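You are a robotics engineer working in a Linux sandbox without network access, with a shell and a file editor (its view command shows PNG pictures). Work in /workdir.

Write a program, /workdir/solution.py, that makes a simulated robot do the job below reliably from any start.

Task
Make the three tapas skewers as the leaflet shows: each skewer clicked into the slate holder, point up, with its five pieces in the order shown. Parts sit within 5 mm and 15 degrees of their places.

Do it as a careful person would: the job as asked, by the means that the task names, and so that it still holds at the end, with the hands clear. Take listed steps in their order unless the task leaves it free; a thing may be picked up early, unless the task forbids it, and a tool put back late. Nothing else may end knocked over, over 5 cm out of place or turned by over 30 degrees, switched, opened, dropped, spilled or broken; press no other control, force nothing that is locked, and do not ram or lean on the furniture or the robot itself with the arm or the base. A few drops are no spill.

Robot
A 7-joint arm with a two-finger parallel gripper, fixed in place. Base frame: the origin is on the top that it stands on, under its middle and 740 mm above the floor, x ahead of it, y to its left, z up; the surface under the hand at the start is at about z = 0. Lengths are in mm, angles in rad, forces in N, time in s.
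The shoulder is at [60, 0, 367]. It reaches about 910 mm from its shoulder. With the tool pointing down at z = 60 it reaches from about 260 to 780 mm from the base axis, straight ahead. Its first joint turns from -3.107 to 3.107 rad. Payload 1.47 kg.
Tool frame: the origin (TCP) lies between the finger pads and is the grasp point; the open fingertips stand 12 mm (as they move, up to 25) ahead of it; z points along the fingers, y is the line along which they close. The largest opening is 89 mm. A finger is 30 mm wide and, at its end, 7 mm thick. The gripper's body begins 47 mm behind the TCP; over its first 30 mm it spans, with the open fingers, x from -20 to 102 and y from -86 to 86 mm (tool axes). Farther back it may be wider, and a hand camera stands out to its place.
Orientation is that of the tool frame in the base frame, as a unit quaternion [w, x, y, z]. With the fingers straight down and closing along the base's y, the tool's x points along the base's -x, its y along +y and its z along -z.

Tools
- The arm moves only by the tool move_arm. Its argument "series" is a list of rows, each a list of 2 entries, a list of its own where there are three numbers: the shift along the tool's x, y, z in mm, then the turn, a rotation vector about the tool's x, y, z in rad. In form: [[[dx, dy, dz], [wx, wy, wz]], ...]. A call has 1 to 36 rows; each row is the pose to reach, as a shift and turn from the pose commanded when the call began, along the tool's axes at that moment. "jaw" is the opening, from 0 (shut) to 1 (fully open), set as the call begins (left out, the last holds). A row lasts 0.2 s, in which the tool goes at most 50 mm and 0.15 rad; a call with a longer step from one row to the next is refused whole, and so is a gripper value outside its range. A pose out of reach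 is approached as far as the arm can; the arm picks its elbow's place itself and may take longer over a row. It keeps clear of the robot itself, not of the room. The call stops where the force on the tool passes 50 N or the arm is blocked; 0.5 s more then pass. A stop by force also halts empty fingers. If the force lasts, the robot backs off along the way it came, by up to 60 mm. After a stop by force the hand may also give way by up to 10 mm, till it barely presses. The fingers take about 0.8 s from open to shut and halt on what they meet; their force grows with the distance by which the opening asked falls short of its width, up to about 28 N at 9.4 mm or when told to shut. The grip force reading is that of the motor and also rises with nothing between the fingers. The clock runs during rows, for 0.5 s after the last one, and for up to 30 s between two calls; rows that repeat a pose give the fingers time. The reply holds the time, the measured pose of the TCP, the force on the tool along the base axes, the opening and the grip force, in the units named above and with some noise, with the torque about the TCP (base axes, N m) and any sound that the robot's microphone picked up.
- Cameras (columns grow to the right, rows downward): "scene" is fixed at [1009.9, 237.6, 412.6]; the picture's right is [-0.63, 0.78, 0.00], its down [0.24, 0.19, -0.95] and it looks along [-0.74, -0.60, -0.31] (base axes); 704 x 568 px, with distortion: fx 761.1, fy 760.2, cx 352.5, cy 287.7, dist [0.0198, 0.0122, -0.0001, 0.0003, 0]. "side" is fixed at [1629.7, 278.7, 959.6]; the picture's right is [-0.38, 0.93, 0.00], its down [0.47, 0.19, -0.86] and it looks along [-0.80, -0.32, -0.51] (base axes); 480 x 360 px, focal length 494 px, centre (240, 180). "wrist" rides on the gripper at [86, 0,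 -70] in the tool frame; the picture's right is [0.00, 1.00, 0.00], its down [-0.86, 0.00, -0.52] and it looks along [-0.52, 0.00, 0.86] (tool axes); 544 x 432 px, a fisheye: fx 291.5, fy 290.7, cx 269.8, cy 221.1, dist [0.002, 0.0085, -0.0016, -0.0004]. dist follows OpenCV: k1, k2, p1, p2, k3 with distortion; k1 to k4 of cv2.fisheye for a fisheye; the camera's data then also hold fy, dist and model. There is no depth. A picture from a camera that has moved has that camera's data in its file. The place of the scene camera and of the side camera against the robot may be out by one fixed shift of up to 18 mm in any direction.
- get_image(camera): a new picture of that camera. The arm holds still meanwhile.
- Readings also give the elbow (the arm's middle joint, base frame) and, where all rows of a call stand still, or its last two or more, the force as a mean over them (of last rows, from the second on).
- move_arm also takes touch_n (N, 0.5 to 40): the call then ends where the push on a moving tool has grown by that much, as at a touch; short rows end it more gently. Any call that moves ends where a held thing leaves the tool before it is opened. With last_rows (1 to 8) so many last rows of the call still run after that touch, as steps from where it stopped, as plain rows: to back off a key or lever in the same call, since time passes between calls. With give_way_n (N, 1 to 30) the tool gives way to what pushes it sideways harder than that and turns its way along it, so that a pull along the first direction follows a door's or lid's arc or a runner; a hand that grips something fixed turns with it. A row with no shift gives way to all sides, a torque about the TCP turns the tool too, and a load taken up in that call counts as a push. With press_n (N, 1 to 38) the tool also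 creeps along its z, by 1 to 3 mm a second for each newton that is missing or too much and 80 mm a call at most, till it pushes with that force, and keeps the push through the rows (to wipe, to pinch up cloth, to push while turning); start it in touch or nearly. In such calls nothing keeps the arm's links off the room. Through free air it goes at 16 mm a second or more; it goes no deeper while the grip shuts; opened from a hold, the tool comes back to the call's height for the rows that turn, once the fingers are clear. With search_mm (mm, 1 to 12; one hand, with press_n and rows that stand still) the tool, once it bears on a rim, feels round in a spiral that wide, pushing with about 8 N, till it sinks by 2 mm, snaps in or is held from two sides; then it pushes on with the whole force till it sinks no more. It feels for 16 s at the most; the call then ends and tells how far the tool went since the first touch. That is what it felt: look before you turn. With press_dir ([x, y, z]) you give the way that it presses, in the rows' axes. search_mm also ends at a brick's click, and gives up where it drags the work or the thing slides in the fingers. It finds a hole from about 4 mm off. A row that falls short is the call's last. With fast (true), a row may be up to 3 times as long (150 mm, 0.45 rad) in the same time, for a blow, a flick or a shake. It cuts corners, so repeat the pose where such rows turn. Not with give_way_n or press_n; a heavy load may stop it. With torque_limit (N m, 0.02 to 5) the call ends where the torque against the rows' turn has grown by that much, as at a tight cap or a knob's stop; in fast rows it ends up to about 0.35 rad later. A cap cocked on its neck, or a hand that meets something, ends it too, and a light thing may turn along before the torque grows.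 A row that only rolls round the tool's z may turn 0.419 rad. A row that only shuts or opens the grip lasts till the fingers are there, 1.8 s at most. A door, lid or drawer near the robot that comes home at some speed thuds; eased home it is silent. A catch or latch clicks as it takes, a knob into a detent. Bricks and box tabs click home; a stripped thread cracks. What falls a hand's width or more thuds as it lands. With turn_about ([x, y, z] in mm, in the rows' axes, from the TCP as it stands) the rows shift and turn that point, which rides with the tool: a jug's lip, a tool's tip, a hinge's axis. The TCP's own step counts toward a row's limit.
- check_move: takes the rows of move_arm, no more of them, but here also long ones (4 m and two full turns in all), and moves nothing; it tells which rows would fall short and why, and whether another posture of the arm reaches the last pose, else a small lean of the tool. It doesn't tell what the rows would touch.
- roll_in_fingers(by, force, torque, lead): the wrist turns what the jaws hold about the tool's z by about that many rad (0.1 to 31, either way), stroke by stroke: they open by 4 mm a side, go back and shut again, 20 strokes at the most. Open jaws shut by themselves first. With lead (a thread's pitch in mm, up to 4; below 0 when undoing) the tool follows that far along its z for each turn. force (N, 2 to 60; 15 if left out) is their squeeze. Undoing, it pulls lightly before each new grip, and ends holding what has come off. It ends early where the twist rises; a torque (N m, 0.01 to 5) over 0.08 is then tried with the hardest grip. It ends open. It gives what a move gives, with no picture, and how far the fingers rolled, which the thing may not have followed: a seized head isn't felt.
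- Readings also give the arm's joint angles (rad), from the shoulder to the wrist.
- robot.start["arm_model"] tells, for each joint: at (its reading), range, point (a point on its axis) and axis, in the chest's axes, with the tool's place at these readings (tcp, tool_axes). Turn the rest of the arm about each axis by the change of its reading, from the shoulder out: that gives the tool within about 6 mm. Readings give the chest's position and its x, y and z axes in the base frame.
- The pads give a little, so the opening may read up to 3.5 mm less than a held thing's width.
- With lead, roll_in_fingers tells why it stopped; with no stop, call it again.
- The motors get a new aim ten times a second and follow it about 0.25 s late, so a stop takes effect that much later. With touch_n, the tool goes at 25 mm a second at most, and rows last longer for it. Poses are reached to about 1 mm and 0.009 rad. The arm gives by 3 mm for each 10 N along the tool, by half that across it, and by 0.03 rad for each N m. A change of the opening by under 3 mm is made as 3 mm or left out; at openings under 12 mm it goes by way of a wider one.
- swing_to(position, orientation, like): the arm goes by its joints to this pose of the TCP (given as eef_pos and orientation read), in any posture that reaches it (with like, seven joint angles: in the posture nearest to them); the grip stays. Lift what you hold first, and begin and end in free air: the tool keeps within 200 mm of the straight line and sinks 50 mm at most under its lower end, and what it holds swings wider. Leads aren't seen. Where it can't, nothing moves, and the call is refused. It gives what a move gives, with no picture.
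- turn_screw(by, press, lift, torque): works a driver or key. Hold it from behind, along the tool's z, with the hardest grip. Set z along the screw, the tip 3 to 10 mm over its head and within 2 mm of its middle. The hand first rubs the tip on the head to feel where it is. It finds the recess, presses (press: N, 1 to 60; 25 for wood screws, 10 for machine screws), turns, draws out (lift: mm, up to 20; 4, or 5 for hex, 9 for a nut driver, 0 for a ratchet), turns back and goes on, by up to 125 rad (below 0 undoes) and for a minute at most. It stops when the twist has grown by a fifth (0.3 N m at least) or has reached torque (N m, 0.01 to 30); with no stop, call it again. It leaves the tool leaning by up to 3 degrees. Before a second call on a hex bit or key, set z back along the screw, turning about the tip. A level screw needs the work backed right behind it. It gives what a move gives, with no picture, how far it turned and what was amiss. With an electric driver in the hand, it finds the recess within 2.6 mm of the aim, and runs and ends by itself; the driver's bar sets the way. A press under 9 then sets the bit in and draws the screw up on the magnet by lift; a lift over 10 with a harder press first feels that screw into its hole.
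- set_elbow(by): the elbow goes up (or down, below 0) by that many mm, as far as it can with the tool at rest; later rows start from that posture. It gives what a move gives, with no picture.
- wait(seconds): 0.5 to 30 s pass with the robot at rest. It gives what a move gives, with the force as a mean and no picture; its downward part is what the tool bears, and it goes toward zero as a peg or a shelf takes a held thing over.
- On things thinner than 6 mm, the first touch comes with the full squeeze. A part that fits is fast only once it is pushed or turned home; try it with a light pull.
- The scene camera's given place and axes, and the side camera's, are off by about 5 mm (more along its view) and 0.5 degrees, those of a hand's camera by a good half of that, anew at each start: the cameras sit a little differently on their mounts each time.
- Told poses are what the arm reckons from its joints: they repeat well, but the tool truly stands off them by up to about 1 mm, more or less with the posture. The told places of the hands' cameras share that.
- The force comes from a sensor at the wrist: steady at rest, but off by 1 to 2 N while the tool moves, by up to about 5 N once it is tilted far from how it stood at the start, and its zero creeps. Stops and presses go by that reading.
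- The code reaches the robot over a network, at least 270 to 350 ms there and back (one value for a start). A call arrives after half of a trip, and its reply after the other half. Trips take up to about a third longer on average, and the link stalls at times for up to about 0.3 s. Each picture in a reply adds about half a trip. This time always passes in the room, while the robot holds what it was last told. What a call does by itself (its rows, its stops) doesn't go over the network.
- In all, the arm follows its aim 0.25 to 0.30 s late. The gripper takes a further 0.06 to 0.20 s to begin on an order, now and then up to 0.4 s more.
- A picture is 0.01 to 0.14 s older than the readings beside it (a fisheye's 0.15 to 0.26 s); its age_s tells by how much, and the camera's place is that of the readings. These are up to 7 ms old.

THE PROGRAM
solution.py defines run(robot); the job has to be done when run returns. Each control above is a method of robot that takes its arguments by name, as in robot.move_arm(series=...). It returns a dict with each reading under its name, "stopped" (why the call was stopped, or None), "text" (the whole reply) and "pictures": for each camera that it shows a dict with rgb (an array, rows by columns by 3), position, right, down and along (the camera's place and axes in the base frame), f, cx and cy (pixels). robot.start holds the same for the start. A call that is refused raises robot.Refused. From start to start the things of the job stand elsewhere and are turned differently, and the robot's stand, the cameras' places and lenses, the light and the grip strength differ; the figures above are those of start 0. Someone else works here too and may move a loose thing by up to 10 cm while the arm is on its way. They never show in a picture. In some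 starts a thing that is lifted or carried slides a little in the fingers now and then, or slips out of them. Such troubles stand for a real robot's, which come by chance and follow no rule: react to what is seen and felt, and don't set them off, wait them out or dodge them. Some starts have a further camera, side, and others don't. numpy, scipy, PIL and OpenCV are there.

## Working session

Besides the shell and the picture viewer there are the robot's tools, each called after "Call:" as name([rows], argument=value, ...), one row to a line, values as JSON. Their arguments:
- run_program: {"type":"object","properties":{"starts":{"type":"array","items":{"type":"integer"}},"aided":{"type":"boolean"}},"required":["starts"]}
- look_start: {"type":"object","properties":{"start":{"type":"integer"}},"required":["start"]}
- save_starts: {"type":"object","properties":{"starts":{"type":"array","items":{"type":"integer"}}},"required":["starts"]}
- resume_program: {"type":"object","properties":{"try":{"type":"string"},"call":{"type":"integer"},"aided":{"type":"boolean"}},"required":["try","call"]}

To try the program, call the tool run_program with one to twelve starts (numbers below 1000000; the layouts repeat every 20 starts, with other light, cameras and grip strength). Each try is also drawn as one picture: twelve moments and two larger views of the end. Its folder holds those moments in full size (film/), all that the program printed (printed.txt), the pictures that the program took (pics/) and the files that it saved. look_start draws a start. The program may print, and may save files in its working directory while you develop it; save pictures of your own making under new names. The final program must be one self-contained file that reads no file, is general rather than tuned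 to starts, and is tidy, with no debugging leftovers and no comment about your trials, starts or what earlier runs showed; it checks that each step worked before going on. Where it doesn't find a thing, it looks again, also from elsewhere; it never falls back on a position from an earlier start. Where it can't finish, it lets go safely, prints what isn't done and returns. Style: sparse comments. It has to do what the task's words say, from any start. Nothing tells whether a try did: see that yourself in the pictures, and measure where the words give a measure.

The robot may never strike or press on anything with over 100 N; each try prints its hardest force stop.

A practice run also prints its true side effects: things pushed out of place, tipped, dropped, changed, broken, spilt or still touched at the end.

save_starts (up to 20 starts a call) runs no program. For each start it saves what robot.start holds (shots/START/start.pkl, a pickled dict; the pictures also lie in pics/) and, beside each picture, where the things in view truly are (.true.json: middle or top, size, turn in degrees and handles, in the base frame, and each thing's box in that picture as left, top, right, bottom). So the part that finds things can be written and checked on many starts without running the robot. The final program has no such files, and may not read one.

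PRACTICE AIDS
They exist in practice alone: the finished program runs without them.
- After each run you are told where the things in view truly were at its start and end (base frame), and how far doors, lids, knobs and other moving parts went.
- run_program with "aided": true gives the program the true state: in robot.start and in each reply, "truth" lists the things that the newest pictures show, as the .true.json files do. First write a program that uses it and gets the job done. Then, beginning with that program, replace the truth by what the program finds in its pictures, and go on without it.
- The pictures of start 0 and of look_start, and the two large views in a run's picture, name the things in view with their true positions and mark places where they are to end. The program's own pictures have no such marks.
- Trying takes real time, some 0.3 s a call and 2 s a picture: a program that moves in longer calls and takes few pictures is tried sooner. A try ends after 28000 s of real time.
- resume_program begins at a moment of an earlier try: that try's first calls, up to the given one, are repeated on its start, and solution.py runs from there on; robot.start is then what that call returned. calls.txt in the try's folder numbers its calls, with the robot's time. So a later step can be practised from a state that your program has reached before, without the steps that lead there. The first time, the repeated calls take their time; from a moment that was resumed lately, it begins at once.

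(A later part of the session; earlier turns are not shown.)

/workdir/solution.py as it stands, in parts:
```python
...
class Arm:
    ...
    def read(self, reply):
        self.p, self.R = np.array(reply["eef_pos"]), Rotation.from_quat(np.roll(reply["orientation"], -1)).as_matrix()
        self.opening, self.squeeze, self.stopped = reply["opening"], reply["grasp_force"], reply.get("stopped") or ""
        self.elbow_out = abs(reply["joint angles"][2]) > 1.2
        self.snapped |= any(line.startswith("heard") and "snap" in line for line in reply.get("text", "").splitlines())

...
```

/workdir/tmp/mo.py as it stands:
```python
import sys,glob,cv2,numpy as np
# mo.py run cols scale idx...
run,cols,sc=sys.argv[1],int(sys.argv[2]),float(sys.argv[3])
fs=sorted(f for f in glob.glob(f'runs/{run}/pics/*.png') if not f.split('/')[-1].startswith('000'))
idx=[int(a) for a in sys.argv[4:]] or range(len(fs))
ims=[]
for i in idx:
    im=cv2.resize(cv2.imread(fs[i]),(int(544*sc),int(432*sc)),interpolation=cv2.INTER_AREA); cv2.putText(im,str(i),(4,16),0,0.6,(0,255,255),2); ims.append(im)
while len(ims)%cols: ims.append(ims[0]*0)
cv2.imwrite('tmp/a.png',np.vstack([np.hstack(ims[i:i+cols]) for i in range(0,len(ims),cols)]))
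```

View /workdir/runs/057_start136/film.png

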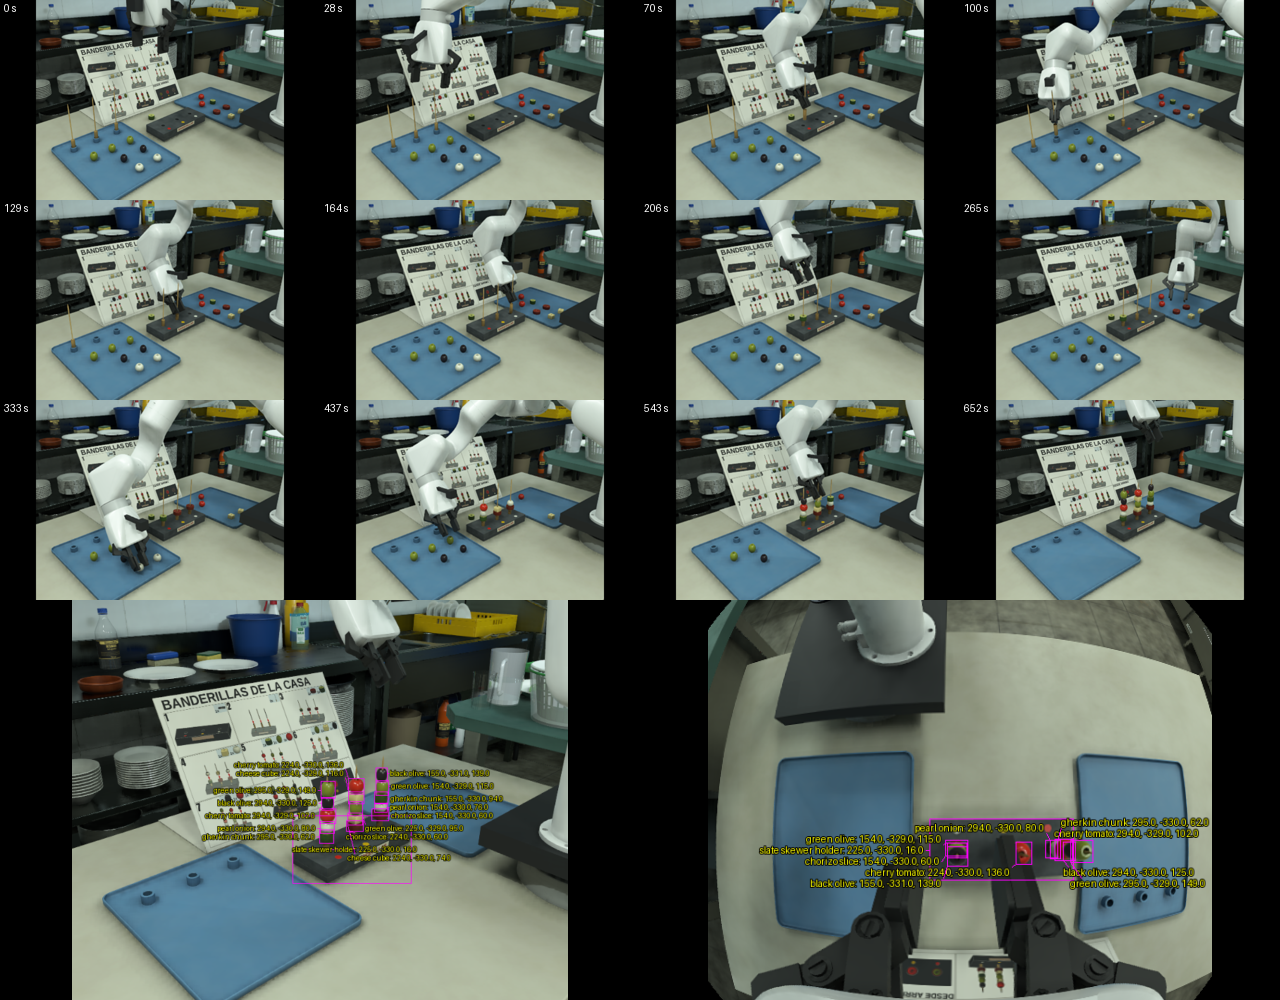

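View /workdir/runs/057_start139/film.png

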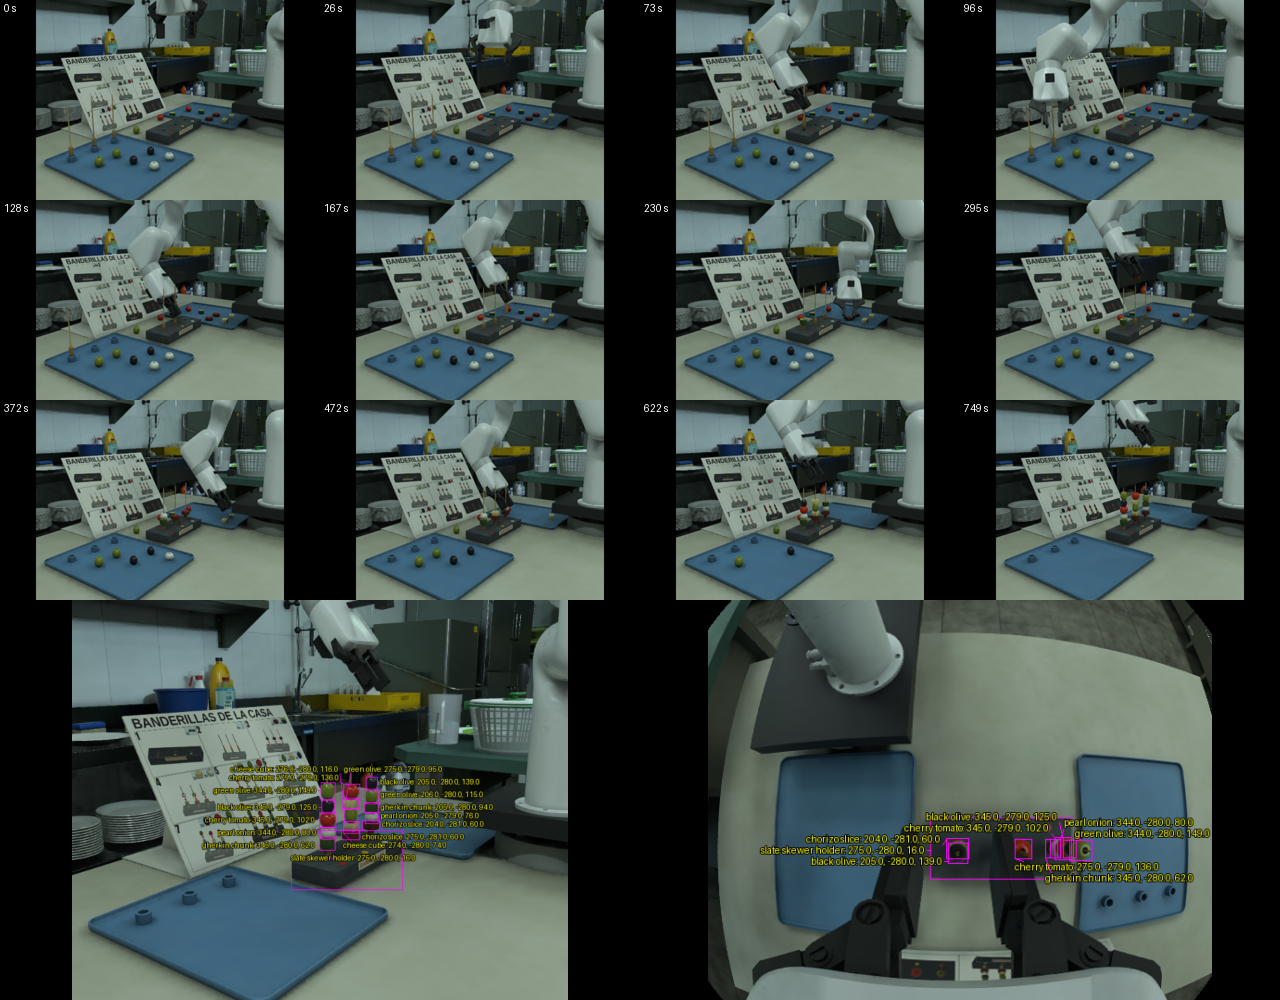

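```bash
cd /workdir && head -12 runs/057_start136/calls.txt | cut -c1-200; grep -n 'Mishap\|gone from' solution.py; for s in 132 136 138 139; do echo == $s; python - <<EOF
import re
L=open('runs/057_start$s/calls.txt').read().splitlines()
k=0;out=[]
for l in L:
    if 'get_image' in l:
        out.append(f"[{k}]@"+' '.join(l.split()[:3])); k+=1
print(len(L),k)
import glob
print(len(glob.glob('runs/057_start$s/pics/*.png')))
EOF
done
```

```text
1 0.9 s move_arm
2 2.1 s move_arm
3 8.5 s swing_to
4 8.8 s get_image
5 11.3 s move_arm
6 11.6 s get_image
7 13.1 s move_arm
8 13.4 s get_image
9 16.2 s move_arm
10 16.5 s get_image
11 18.2 s move_arm
12 18.5 s get_image
1362:                raise Trouble(f"the {piece.kind} is gone from its place")
1472:                print("Mishap:", mishap)
== 132
371 92
95
== 136
343 88
91
== 138
341 86
89
== 139
368 98
101
```

```bash
cd /workdir && sed -n 1120,1497p solution.py
```

```text
            grasps = []
            for azimuth in range(0, 360, 20):
                pose = self.pose(spot, azimuth, lean)
                pose = pose.shifted(spot - held.moved(pose.p, pose.R).foot)
                balls = held.moved(pose.p, pose.R).balls()
                if (cdist(balls[:, :3], cloud[:, :3]) - balls[:, 3:] - cloud[:, 3]).min() > 6:
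                    grasps.append(Grasp(pose, 2 * held.extent(ACROSS), 0.0, lean))
            while (way := self.best(grasps, cloud)) and way.merit > 3:
                thing = held.moved(way.pose.p, way.pose.R)
                if abs(thing.frame[2, 2]) > 0.8:
                    thing = Piece(held.kind, spot + UP * held.shape.height / 2, yawed(way.pose.azimuth))
                if self.taking(thing) if thing.upright else self.righting(thing):
                    return way.pose, thing
                grasps = [grasp for grasp in grasps if grasp.pose is not way.pose]
        raise Trouble(f"there is no free spot to set the {held.kind} down")


# x, y and z against the holder's top, swivel and lean.
OUTLOOKS = [(0, -40, 260, 0, 5), (-240, -30, 250, -50, 20), (-130, -20, 230, -40, 38), (0, 0, 185, 0, 38),
            (60, 20, 200, -80, 20), (280, 0, 190, -70, 15), (200, -40, 200, -30, 38)]
# How far a held thing may have slid down in the fingers.
SLIDE = 110.0
TAPS = np.vstack([np.zeros((2, 3))] + [1.2 * k * heading(np.arange(0, 360, 60 / k)) for k in (1, 2)])


class Cook:
    def __init__(self, robot):
        self.arm, self.world = Arm(robot), World()
        self.planner, self.mishaps = Planner(self.arm, self.world), (Trouble, robot.Refused)
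        # The held thing is a Piece in the tool's frame.
        self.held, self.put_lean, self.surveys = None, LEAN, 0

    # Moving

    def must(self, arrived):
        if not arrived:
            raise Trouble(self.arm.stopped.split(";")[0] or "a pose is out of reach")

    def cross(self, goal, width, ease=-np.inf):
        """Up, across and down; false where that way is blocked or leaves the arm less ease."""
        arm, cloud = self.arm, self.world.obstacles()
        for z in np.arange(CRUISE + 60 * bool(self.held and self.held.kind == "skewer"), OVERHEAD, 30.0):
            up, over = arm.pose.at(max(z, arm.pose.point[2])), goal.at(max(z, goal.point[2]))
            across = [up] + up.toward(over, 20)
            if clearance(across, max(arm.opening, width or 0), cloud) > 10 and arm.ease(across[::4], cloud) > ease:
                if width is not None and arm.pose.point[2] < CRUISE - 15:
                    self.must(arm.go(up))
                arrived = arm.go(up, over, goal, width=width)
                self.must(not arm.stopped)
                return arrived
        return False

    def travel(self, goal, width=None):
        """The empty hand goes by the joints where the elbow has strayed, or would in a long twist."""
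        arm = self.arm
        direct = arm.pose and (self.held or not arm.elbow_out and abs(goal.azimuth - arm.pose.azimuth) < 85)
        if not (direct and self.cross(goal, width, 0.02)):
            facing = arm.facing(goal.point)
            self.must(arm.swing(facing, np.clip(goal.azimuth - facing, -120, 120)))
            self.must(self.cross(goal, width))

    def descend(self, pose):
        self.must(self.arm.go(pose.shifted(30 * UP)))
        self.arm.go(pose, step=5, touch_n=3)
        if np.linalg.norm(self.arm.p - pose.p) > 2.5:
            self.world.balks.append((pose.point, pose.azimuth))
            raise Trouble("the fingers do not get down")

    # Looking

    def outlook(self, holder, x, y, z, swivel, lean):
        pose = self.planner.pose(holder.place(x, y, z), holder.yaw + 90 + swivel, lean)
        self.must(self.arm.go(pose) or not self.arm.stopped)
        return self.arm.look()

    def find_holder(self):
        """Looks round till the dots show, and then makes sure of them from above."""
        arm = self.arm
        for facing in arm.facing(arm.p) + np.array([0, -40, 40, -80, 80, -120, 120]):
            if abs(facing) < 135 and arm.swing(facing, 120) and (holder := spot_holder(arm.look())):
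                if holder := spot_holder(self.outlook(holder, *OUTLOOKS[0])):
                    return holder
        if not self.world.holder:
            raise Trouble("the holder is not found")
        self.must(arm.swing(arm.facing(self.world.holder.top), 120))
        return self.world.holder

    def survey(self):
        """Looks the whole place over, from other places each time."""
        arm, holder, views = self.arm, self.world.holder, []
        self.must(arm.rise(OVERHEAD + FINGERTIP))
        arm.grip(FULL_OPENING)
        if not holder or self.surveys % 3 == 0:
            holder = self.find_holder()
        else:
            self.must(arm.swing(arm.facing(holder.top), 120))
        aside = 35 * np.sin(2.0 * self.surveys)
        self.surveys += 1
        for x, *rest in OUTLOOKS:
            views.append(self.outlook(holder, x + aside, *rest))
        arm.mount, holder = calibrate(views, holder)
        table = holder.top + lattice((-90, 65, -32), (90, 100, -32), 8) @ yawed(holder.yaw).T
        seen = [view.at(view.rgb, table)[view.at(view.free, table) > 0.99] for view in views]
        arm.white = np.median(np.vstack(seen), axis=0)
        for view in views:
            view.remount(arm.mount)
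            view.white = arm.white
        self.world.survey(views, holder)

    def drift(self, view):
        """How far the holder shows off its known place from this posture."""
        seen = [(dot, dot_place(view, dot)) for dot in self.world.holder.dots()]
        shifts = [place - dot for dot, place in seen if place is not None]
        if len(shifts) < 2 or np.linalg.norm(shifts, axis=1).max() > 3:
            raise Trouble("the holder is not where it was")
        return np.mean(shifts, axis=0)

    def examine(self, piece):
        """What the doubtful thing is and how it rests, from close pictures."""
        world, views = self.world, []
        world.dismissed.append(piece.centre)
        for offset in ((0, 0), (-70, 95), (-125, 0), (-70, -95)):
            if way := self.planner.viewing(piece, offset):
                self.travel(way.pose, way.opening)
                views.append(self.arm.look())
        world.forget(piece)
        views, fits = world.clear_views(views, piece.centre), []
        if views:
            tint = np.median(np.vstack([piece.tints(view) for view in views]), axis=0)
            fits = [Piece(kind, piece.centre).resting(views, world.surface(piece.centre))
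                    for kind in SHAPES if kind == piece.kind or resembles(tint, kind)]
        best = max((fit for fit in fits if fit.outline > 0.2), key=lambda fit: fit.merit, default=None)
        if not best or best.merit < 0.08:
            raise Trouble(f"the {piece.kind} is not where it seemed to be")
        world.dismissed.pop()
        best.examined = True
        world.pieces.append(best)
        return best

    def in_hand(self, view):
        """The held piece as the picture shows it."""
        arm, held = self.arm, self.held
        squash = np.clip(arm.opening / 2 / held.extent(ACROSS), 0.8, 1)
        known, axes = held.moved(arm.p, arm.R), yawed(arm.pose.azimuth)
        frame = arm.R * [1, squash, 1] @ held.frame

        def place(tries):
            return known.centre + tries * [1, 1, 0] @ axes.T, np.repeat(frame[None], len(tries), axis=0)

        return known.fitted([view], place, [2.5, 0.5, 0.0], 100, 6)

    # Holding

    def holds(self):
        """Whether the fingers still feel their thing; a piece too soft to be felt is looked for."""
        arm = self.arm
        if self.held and self.held.kind == "skewer":
            self.held = self.held if arm.opening > 1.5 else None
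        elif self.held and arm.squeeze < 0.6 and arm.pose:
            seen = self.in_hand(arm.look())
            self.held = self.held if seen.outline > 0.2 and seen.off_colour < 4 else None
        return bool(self.held)

    def must_hold(self):
        kind = self.held.kind
        if not self.holds():
            raise Trouble(f"the {kind} has slipped")

    def pinch(self, piece, put_lean):
        """Closes on a thing. One that only gives way is let go, to be taken across its dent."""
        arm, world, felt = self.arm, self.world, []
        held = Piece(piece.kind, arm.spot(piece.centre), arm.R.T @ piece.frame)
        width, bite = 2 * held.extent(ACROSS), piece.shape.bite + 0.3 * world.balked(piece, arm.pose.azimuth)
        for _ in range(3):
            arm.grip(width - bite)
            felt.append(arm.squeeze)
        if piece.kind in FOODS and np.mean(felt[1:]) < 0.3 * piece.shape.bite:
            world.balks.append((piece.centre, arm.pose.azimuth))
            return arm.grip(width + 8)
        self.held, self.put_lean = held, put_lean
        world.forget(piece)
        self.must_hold()

    def release(self):
        self.arm.grip(2 * self.held.extent(ACROSS) + 12)
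        self.held = None

    def lift(self):
        if self.arm.pose:
            self.must(self.arm.go(self.arm.pose.shifted(25 * UP), step=10))

    def set_down(self):
        """Puts the held thing on a free spot."""
        arm = self.arm
        pose, thing = self.planner.putting(self.held, self.put_lean)
        self.lift()
        self.travel(pose.shifted(SLIDE * UP))
        self.must_hold()
        arm.go(pose.shifted(-4 * UP), step=2, touch_n=2)
        self.release()
        self.world.pieces.append(thing)

    # Fetching

    def push(self, piece):
        """Pushes a piece that no pinch reaches toward the open."""
        arm = self.arm
        self.world.forget(piece)
        if stroke := self.planner.pushing(piece):
            start, end = stroke
            self.travel(start.shifted(45 * UP), 0)
            self.descend(start)
            arm.go(end, step=5, touch_n=2)
            self.must(arm.go(start, step=10))

    def rearrange(self, piece):
        """Stands a fallen thing up, or moves one that is hemmed in into the open."""
        piece, planner = self.examine(piece), self.planner
        if piece.upright and planner.taking(piece):
            return
        grasp = None if piece.upright else planner.righting(piece)
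        grasp = grasp or planner.shifting(piece)
        if not grasp:
            self.world.dismissed.append(piece.centre)
            if piece.kind in FOODS:
                self.push(piece)
            raise Trouble(f"the {piece.kind} is hemmed in")
        self.travel(grasp.pose.shifted(45 * UP), grasp.opening)
        self.descend(grasp.pose)
        self.pinch(piece, grasp.put_lean)
        if self.held:
            self.set_down()

    def pick(self, piece, grasp):
        """Takes a standing thing, unless a close look calls for another plan."""
        arm, world = self.arm, self.world
        self.travel(grasp.pose.shifted(45 * UP), grasp.opening)
        view = arm.look()
        world.observe(view)
        found, seen = world.at(piece.centre), piece.standing([view], 1.5)
        if not found:
            if world.missing(piece.kind):
                raise Trouble(f"the {piece.kind} is gone from its place")
            return
        plain = found.kind == piece.kind and seen.confirms(piece, 3.0) and seen.mouth >= piece.shape.mouth
        if not plain and not piece.examined:
            return self.rearrange(found)
        twist = wrap(bearing(seen.frame[:, 0]) - grasp.pose.azimuth, 90) * (piece.kind == "cheese")
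        pose = Pose(grasp.pose.point + seen.centre - piece.centre, grasp.pose.azimuth + twist)
        if room(pose, grasp.opening, world.obstacles(but=piece)) < 1:
            return
        self.descend(pose)
        if piece.kind in FOODS:
            seen = seen.standing([arm.look()], 1.5)
            if not seen.confirms(piece, 4.5):
                raise Trouble(f"the {piece.kind} is not between the fingers")
        self.pinch(Piece(piece.kind, seen.centre, yawed(pose.azimuth)), LEAN)

    def fetch(self, kind, place):
        """Ends with such a thing upright in the leaning hand; one on the holder goes first, while there is room."""
        world = self.world
        for _ in range(8):
            pieces = world.of_kind(kind)
            strays = [piece for piece in pieces if piece.foot[2] > SOCKET_TOP and not world.doubts(piece.centre)]
            pieces = [piece for piece in pieces if apart(piece.centre, place) < 6] or strays or pieces
            if not pieces:
                raise Trouble(f"no {kind} is found")
            plans = [(piece, grasp) for piece in pieces if piece.upright and (grasp := self.planner.taking(piece))]
            if plans:
                self.pick(*max(plans, key=lambda plan: plan[1].merit - 20 * world.doubts(plan[0].centre)))
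            else:
                self.rearrange(min(pieces, key=lambda piece: world.doubts(piece.centre)))
            if self.held:
                return
        raise Trouble(f"no {kind} could be taken")

    # The job

    def enter(self, mouth):
        """Feels on the rim how far the skewer has slid, then taps round the mouth till it sinks in."""
        arm = self.arm
        end, rim = self.held.centre - arm.R[2] * HANDLE_LENGTH / 2, mouth + 7 * heading(arm.pose.azimuth + 90)
        self.must(arm.bring(end, rim + SLIDE * UP))
        arm.bring(end, rim - 5 * UP, step=2.5, touch_n=3)
        slid = arm.R[2] * max(arm.where(end)[2] - rim[2], 0)
        end, self.held.centre = end - slid, self.held.centre - slid
        self.must(arm.bring(end, rim + 4 * UP))
        for tap in TAPS:
            self.must_hold()
            self.must(arm.bring(end, mouth + tap + 3 * UP))
            arm.bring(end, mouth + tap - (SEAT_DEPTH + 3) * UP, step=2.5, touch_n=5)
            if arm.where(end)[2] < mouth[2] - 7:
                return self.must_hold()
        raise Trouble("the skewer does not enter the hole")

    def set_skewer(self, index):
        arm, world = self.arm, self.world
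        hole = world.holder.hole(index)
        above = self.planner.square(hole + UP * (HANDLE_LENGTH + SLIDE + 3))
        self.fetch("skewer", hole)
        if apart(arm.where(self.held.centre), hole) > 6:
            self.lift()
            self.travel(above)
            self.must_hold()
            arm.snapped = False
            self.enter(hole + self.drift(arm.look()))
        for force in (14, 24, 32, 38, 38):
            if not arm.snapped:
                arm.press(force, 5)
        arm.press(2, 4)
        self.release()
        self.must(arm.go(arm.pose.at(above.point[2])))
        if not arm.snapped:
            raise Trouble("the skewer does not click in")
        seated = Piece("skewer", hole + UP * (HANDLE_LENGTH / 2 - SEAT_DEPTH))
        seen = seated.standing([arm.look()], 1.0)
        if not seen.confirms(seated, 3.0):
            raise Trouble("the skewer is not seen in its hole")
        world.stacks[index] = []

    def thread(self, index, layer):
        arm, world, kind = self.arm, self.world, ORDERS[index][layer]
        if len(world.stacks[index]) != layer:
            return
        point, half = world.point_of(index), UP * SHAPES[kind].height / 2
        self.fetch(kind, point)
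        self.travel(self.planner.square(point + 25 * UP))
        self.must_hold()
        view = arm.look()
        drift, self.held.centre = self.drift(view), (self.in_hand(view).centre - arm.p) @ arm.R
        spot = self.held.centre
        self.must(arm.bring(spot, point + drift + half + 18 * UP))
        arm.bring(spot, world.stack_top(index) + drift + half + 2 * UP, step=5, touch_n=2.5)
        if arm.where(spot)[2] > point[2] - half[2]:
            raise Trouble(f"the {kind} does not pass the point")
        self.release()
        self.must(arm.go(arm.pose.at(CRUISE - 15)))
        if not world.bears([arm.look()], index, kind):
            raise Trouble(f"the {kind} is not seen on the skewer")
        world.stacks[index].append(kind)

    def insist(self, step, *arguments):
        """Tries a step till it works; after a mishap it empties the hand and looks round anew."""
        for attempt in range(10):
            try:
                if self.holds():
                    self.set_down()
                if attempt or not self.world.holder:
                    self.survey()
                step(*arguments)
                return True
            except self.mishaps as mishap:
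                print("Mishap:", mishap)
        return False

    def work(self):
        if all(self.insist(self.set_skewer, index) for index in range(len(ORDERS))):
            for layer, index in itertools.product(range(len(ORDERS[0])), range(len(ORDERS))):
                self.insist(self.thread, index, layer)

    def finish(self):
        """Empties the hand, takes it clear and tells what isn't done."""
        try:
            if self.holds():
                self.set_down()
            self.arm.rise(OVERHEAD)
        except self.mishaps as mishap:
            print("The hand is not clear:", mishap)
        for index, (colour, order) in enumerate(RECIPES.items()):
            lacking = order[len(self.world.stacks[index]):] if index in self.world.stacks else ["skewer"] + order
            if lacking:
                print(f"Not done at the {colour} dot:", ", ".join(lacking))


def run(robot):
    cook = Cook(robot)
    cook.work()
    cook.finish()
```

```bash
cd /workdir && for s in 132 136 138 139; do echo == $s; python - <<EOF
L=open('runs/057_start$s/calls.txt').read().splitlines()
k=0;out=[];prev=[]
for i,l in enumerate(L):
    p=l.split()
    if 'get_image' in l:
        out.append(f"{k}@{p[1]}"); k+=1
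    elif 'swing' in l: out.append('SW')
print(' '.join(out))
EOF
done; python tmp/mo.py 057_start136 10 0.3
```

```text
== 132
SW 0@8.9 1@11.5 2@13.3 3@16.5 4@18.8 5@21.6 6@25.6 7@28.3 8@31.2 9@45.7 10@60.2 11@87.9 12@93.7 13@108.2 14@135.6 15@141.5 16@156.9 17@182.5 18@189.8 19@194.2 20@203.7 21@215.7 22@220.9 23@225.3 24@237.8 SW 25@246.8 26@250.1 27@252.3 28@255.3 29@259.2 30@262.1 31@265.1 32@281.5 33@285.7 34@299.1 35@303.2 36@312.6 37@324.7 SW 38@334.5 39@338.7 40@352.4 41@356.8 42@366.8 43@378.6 44@383.3 45@387.6 46@395.6 47@407.1 48@412.3 49@416.5 50@424.8 51@436.2 SW 52@444.9 53@449.2 54@458.1 55@469.6 56@474.0 57@478.2 58@487.2 59@497.9 60@502.5 61@506.8 62@515.3 63@525.9 64@530.9 65@535.3 66@544.4 67@555.0 68@559.9 69@564.1 70@572.5 71@581.7 72@586.8 73@591.0 74@600.1 75@609.5 SW 76@619.2 77@623.3 78@632.7 79@642.8 SW 80@651.5 81@655.8 82@666.3 83@674.8 84@679.3 85@683.7 86@692.3 87@701.3 88@705.4 89@709.7 90@718.2 91@726.8
== 136
SW 0@8.8 1@11.6 2@13.4 3@16.5 4@18.5 5@21.4 6@25.2 7@27.9 8@30.8 9@46.4 10@60.3 11@85.2 12@90.2 13@104.4 14@131.2 15@137.2 16@151.7 17@175.0 18@180.9 19@185.2 20@194.3 21@206.1 22@211.2 23@215.4 24@221.5 SW 25@230.2 26@234.1 27@236.3 28@239.2 29@243.0 30@245.7 31@248.7 32@265.3 33@269.4 34@278.0 35@289.8 36@294.8 37@299.1 38@308.1 39@319.6 40@324.5 41@328.7 42@337.2 43@347.9 44@352.8 45@356.9 46@365.8 47@376.8 48@380.9 49@385.1 50@393.7 51@404.7 52@408.6 53@412.8 54@421.5 55@431.7 56@435.7 57@440.0 58@448.5 59@458.9 SW 60@467.0 61@471.1 62@480.7 63@490.9 64@495.3 65@499.5 66@507.1 67@516.0 SW 68@523.3 69@527.5 70@537.0 71@546.1 72@550.5 73@554.6 74@563.4 75@573.2 76@578.1 77@582.1 78@590.8 79@598.9 80@603.4 81@607.4 82@615.8 83@624.4 84@628.6 85@632.7 86@641.3 87@649.7
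== 138
SW 0@8.6 1@11.4 2@13.4 3@16.8 4@19.0 5@21.9 6@26.0 7@28.9 8@32.0 9@47.5 10@63.1 11@87.5 12@93.6 13@108.9 14@135.3 15@141.3 16@156.7 17@183.2 18@190.8 19@195.3 20@205.6 21@217.8 22@223.0 23@227.6 24@237.4 25@249.8 26@255.0 27@259.4 28@269.1 29@281.4 30@286.3 SW 31@295.1 32@298.4 33@300.7 34@303.6 35@307.8 36@310.6 37@313.7 38@327.8 39@332.3 40@340.9 41@352.2 42@357.3 43@361.8 44@370.4 45@382.3 SW 46@391.1 47@395.6 48@404.4 49@416.3 50@421.3 51@425.6 52@434.9 53@445.6 54@450.4 55@454.7 56@463.5 57@474.7 SW 58@483.8 59@488.2 60@499.3 61@510.3 62@515.0 63@519.5 64@528.2 65@537.6 66@542.1 67@546.5 68@555.7 69@565.3 SW 70@575.1 71@579.6 72@589.6 73@599.9 SW 74@611.9 75@616.4 76@633.1 77@641.8 SW 78@652.2 79@656.7 80@665.8 81@674.9 82@679.4 83@683.9 84@693.6 85@702.3
== 139
SW 0@9.1 1@12.2 2@14.1 3@17.5 4@19.8 5@22.6 6@26.7 7@29.6 8@32.8 9@47.9 10@62.6 11@88.4 12@93.8 13@108.8 14@135.7 15@141.9 16@157.7 17@183.9 18@191.4 19@195.9 20@206.0 21@218.5 22@223.7 23@228.1 24@233.5 25@237.0 SW 26@244.5 27@247.8 28@250.3 29@253.4 30@257.5 31@260.6 32@263.7 33@279.6 34@284.1 35@293.0 36@293.7 37@306.0 38@311.0 39@315.4 40@325.0 41@337.2 42@342.3 43@346.9 44@355.6 45@367.0 46@372.2 47@376.7 48@385.3 49@396.9 SW 50@405.9 SW 51@415.7 52@419.1 53@421.4 54@424.3 55@428.4 56@431.3 57@434.4 58@448.3 59@452.9 60@462.1 61@473.8 62@478.3 63@482.9 64@492.1 65@502.8 66@507.6 67@512.1 68@521.0 69@531.9 SW 70@540.5 71@545.0 72@555.5 73@566.3 74@571.5 75@576.1 76@584.8 77@594.1 78@599.0 79@603.3 80@612.7 81@622.6 SW 82@632.1 83@636.5 84@646.7 85@657.4 86@662.7 87@667.4 88@677.2 89@685.7 SW 90@694.7 91@699.1 92@710.8 93@720.3 94@724.5 95@729.1 96@738.0 97@747.1
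```

View /workdir/tmp/a.png

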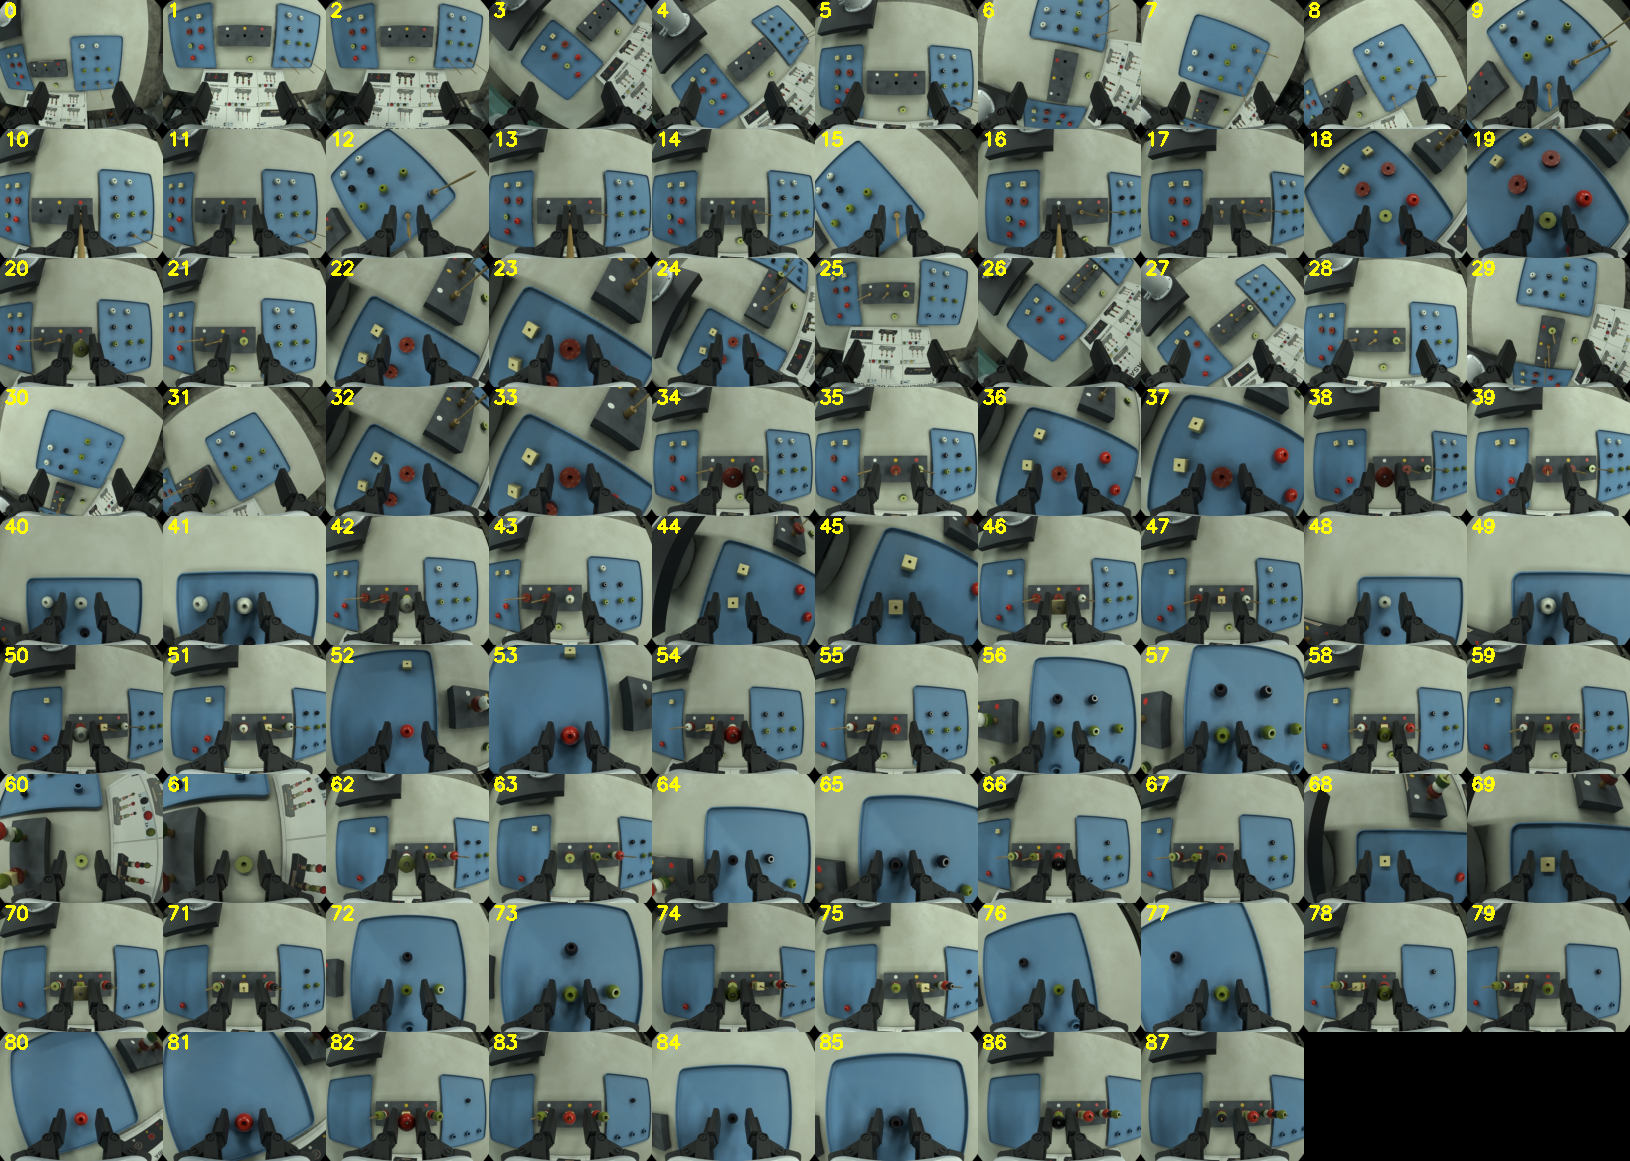

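```bash
cd /workdir && python tmp/mo.py 057_start139 6 0.5 22 23 24 25 29 33 49 50 54 58 59 60 && cp tmp/a.png tmp/a1.png && python tmp/mo.py 057_start132 6 0.5 21 22 23 24 28 32 && cp tmp/a.png tmp/a2.png && python tmp/mo.py 057_start138 6 0.5 28 29 30 34 38 39 && python -c "
import cv2,numpy as np
cv2.imwrite('tmp/a.png',np.vstack([cv2.imread('tmp/a1.png'),cv2.imread('tmp/a2.png'),cv2.imread('tmp/a.png')]))
ims=[]
for s in range(130,140):
    import glob
    f=sorted(glob.glob(f'runs/057_start{s}/film/*.png'))[-1]
    im=cv2.imread(f); im=cv2.resize(im,(704,568))[130:460,200:560].copy(); cv2.putText(im,str(s),(4,20),0,0.7,(0,255,255),2); ims.append(im)
cv2.imwrite('tmp/ends.png',np.vstack([np.hstack(ims[:5]),np.hstack(ims[5:])]))
"
```

```text
(no output)
```

View /workdir/tmp/a.png

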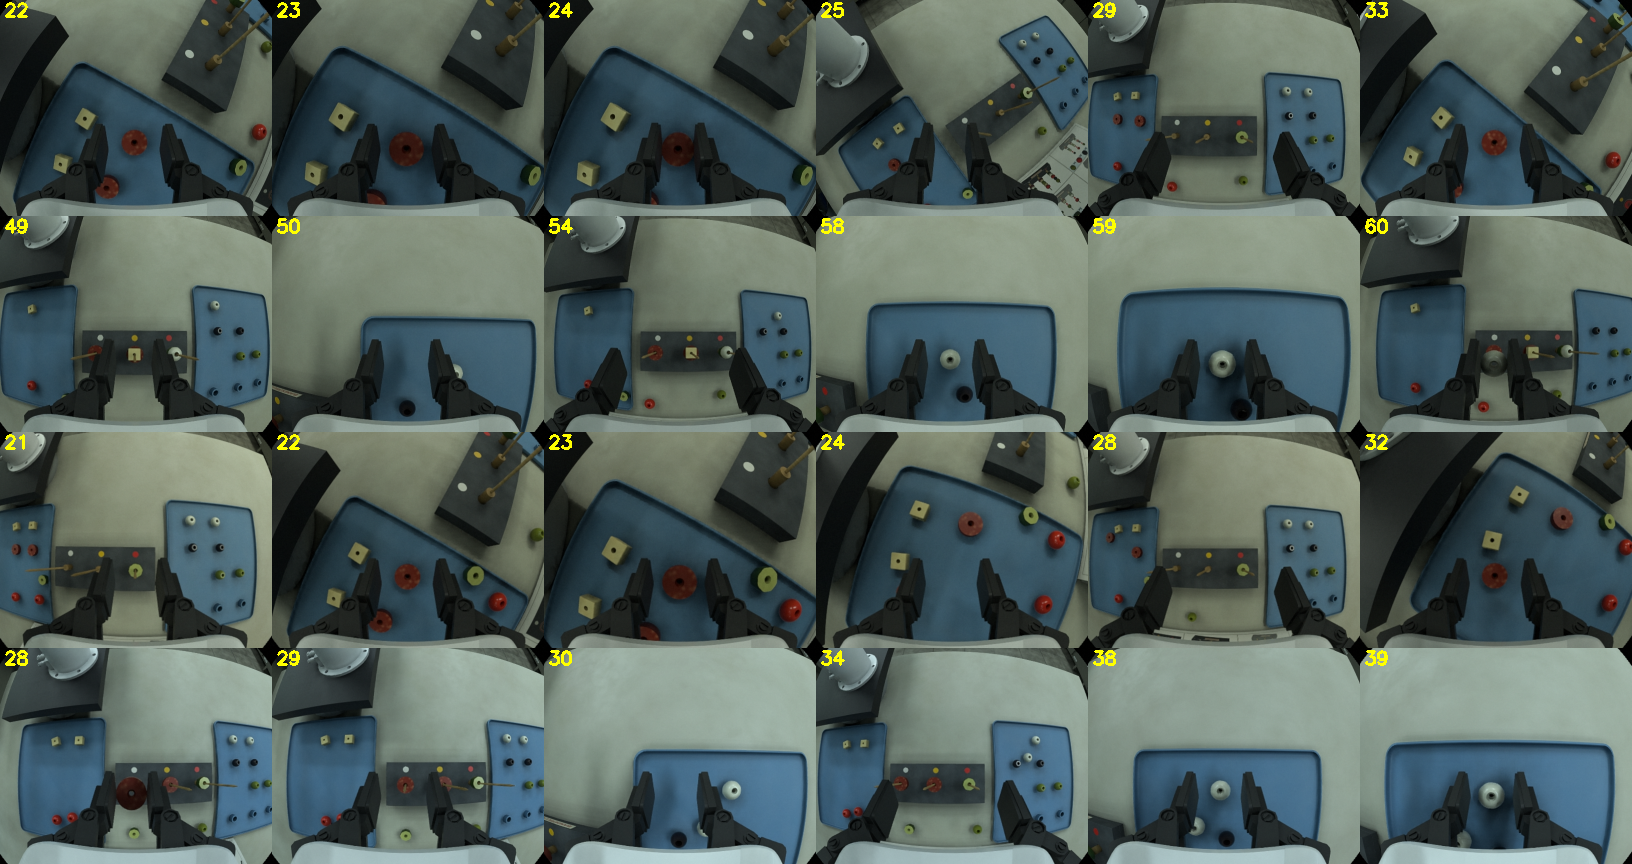

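View /workdir/tmp/ends.png

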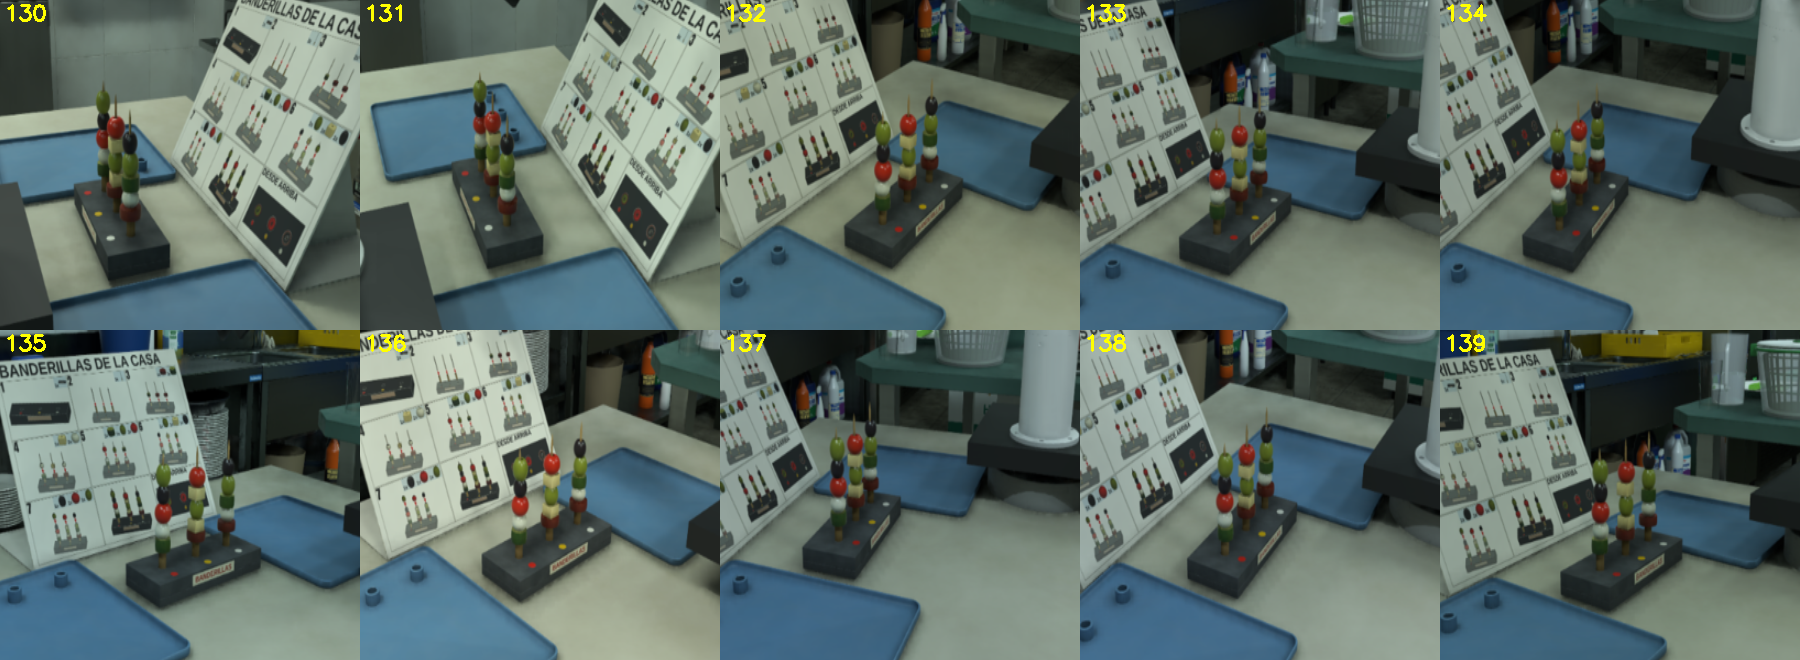

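```bash
cd /workdir && cmp solution.py runs/057_start139/solution.py && echo "identical to the version run"; grep -n 'open(\|imread\|imwrite\|pickle\|np\.load\|truth\|sleep' solution.py; grep -n '^import\|^from' solution.py; grep -c 'print(' solution.py
```

```text
identical to the version run
6:import itertools
7:from collections import namedtuple
8:from functools import cached_property
10:import cv2
11:import numpy as np
12:from scipy.optimize import least_squares
13:from scipy.spatial.distance import cdist
14:from scipy.spatial.transform import Rotation
3
```

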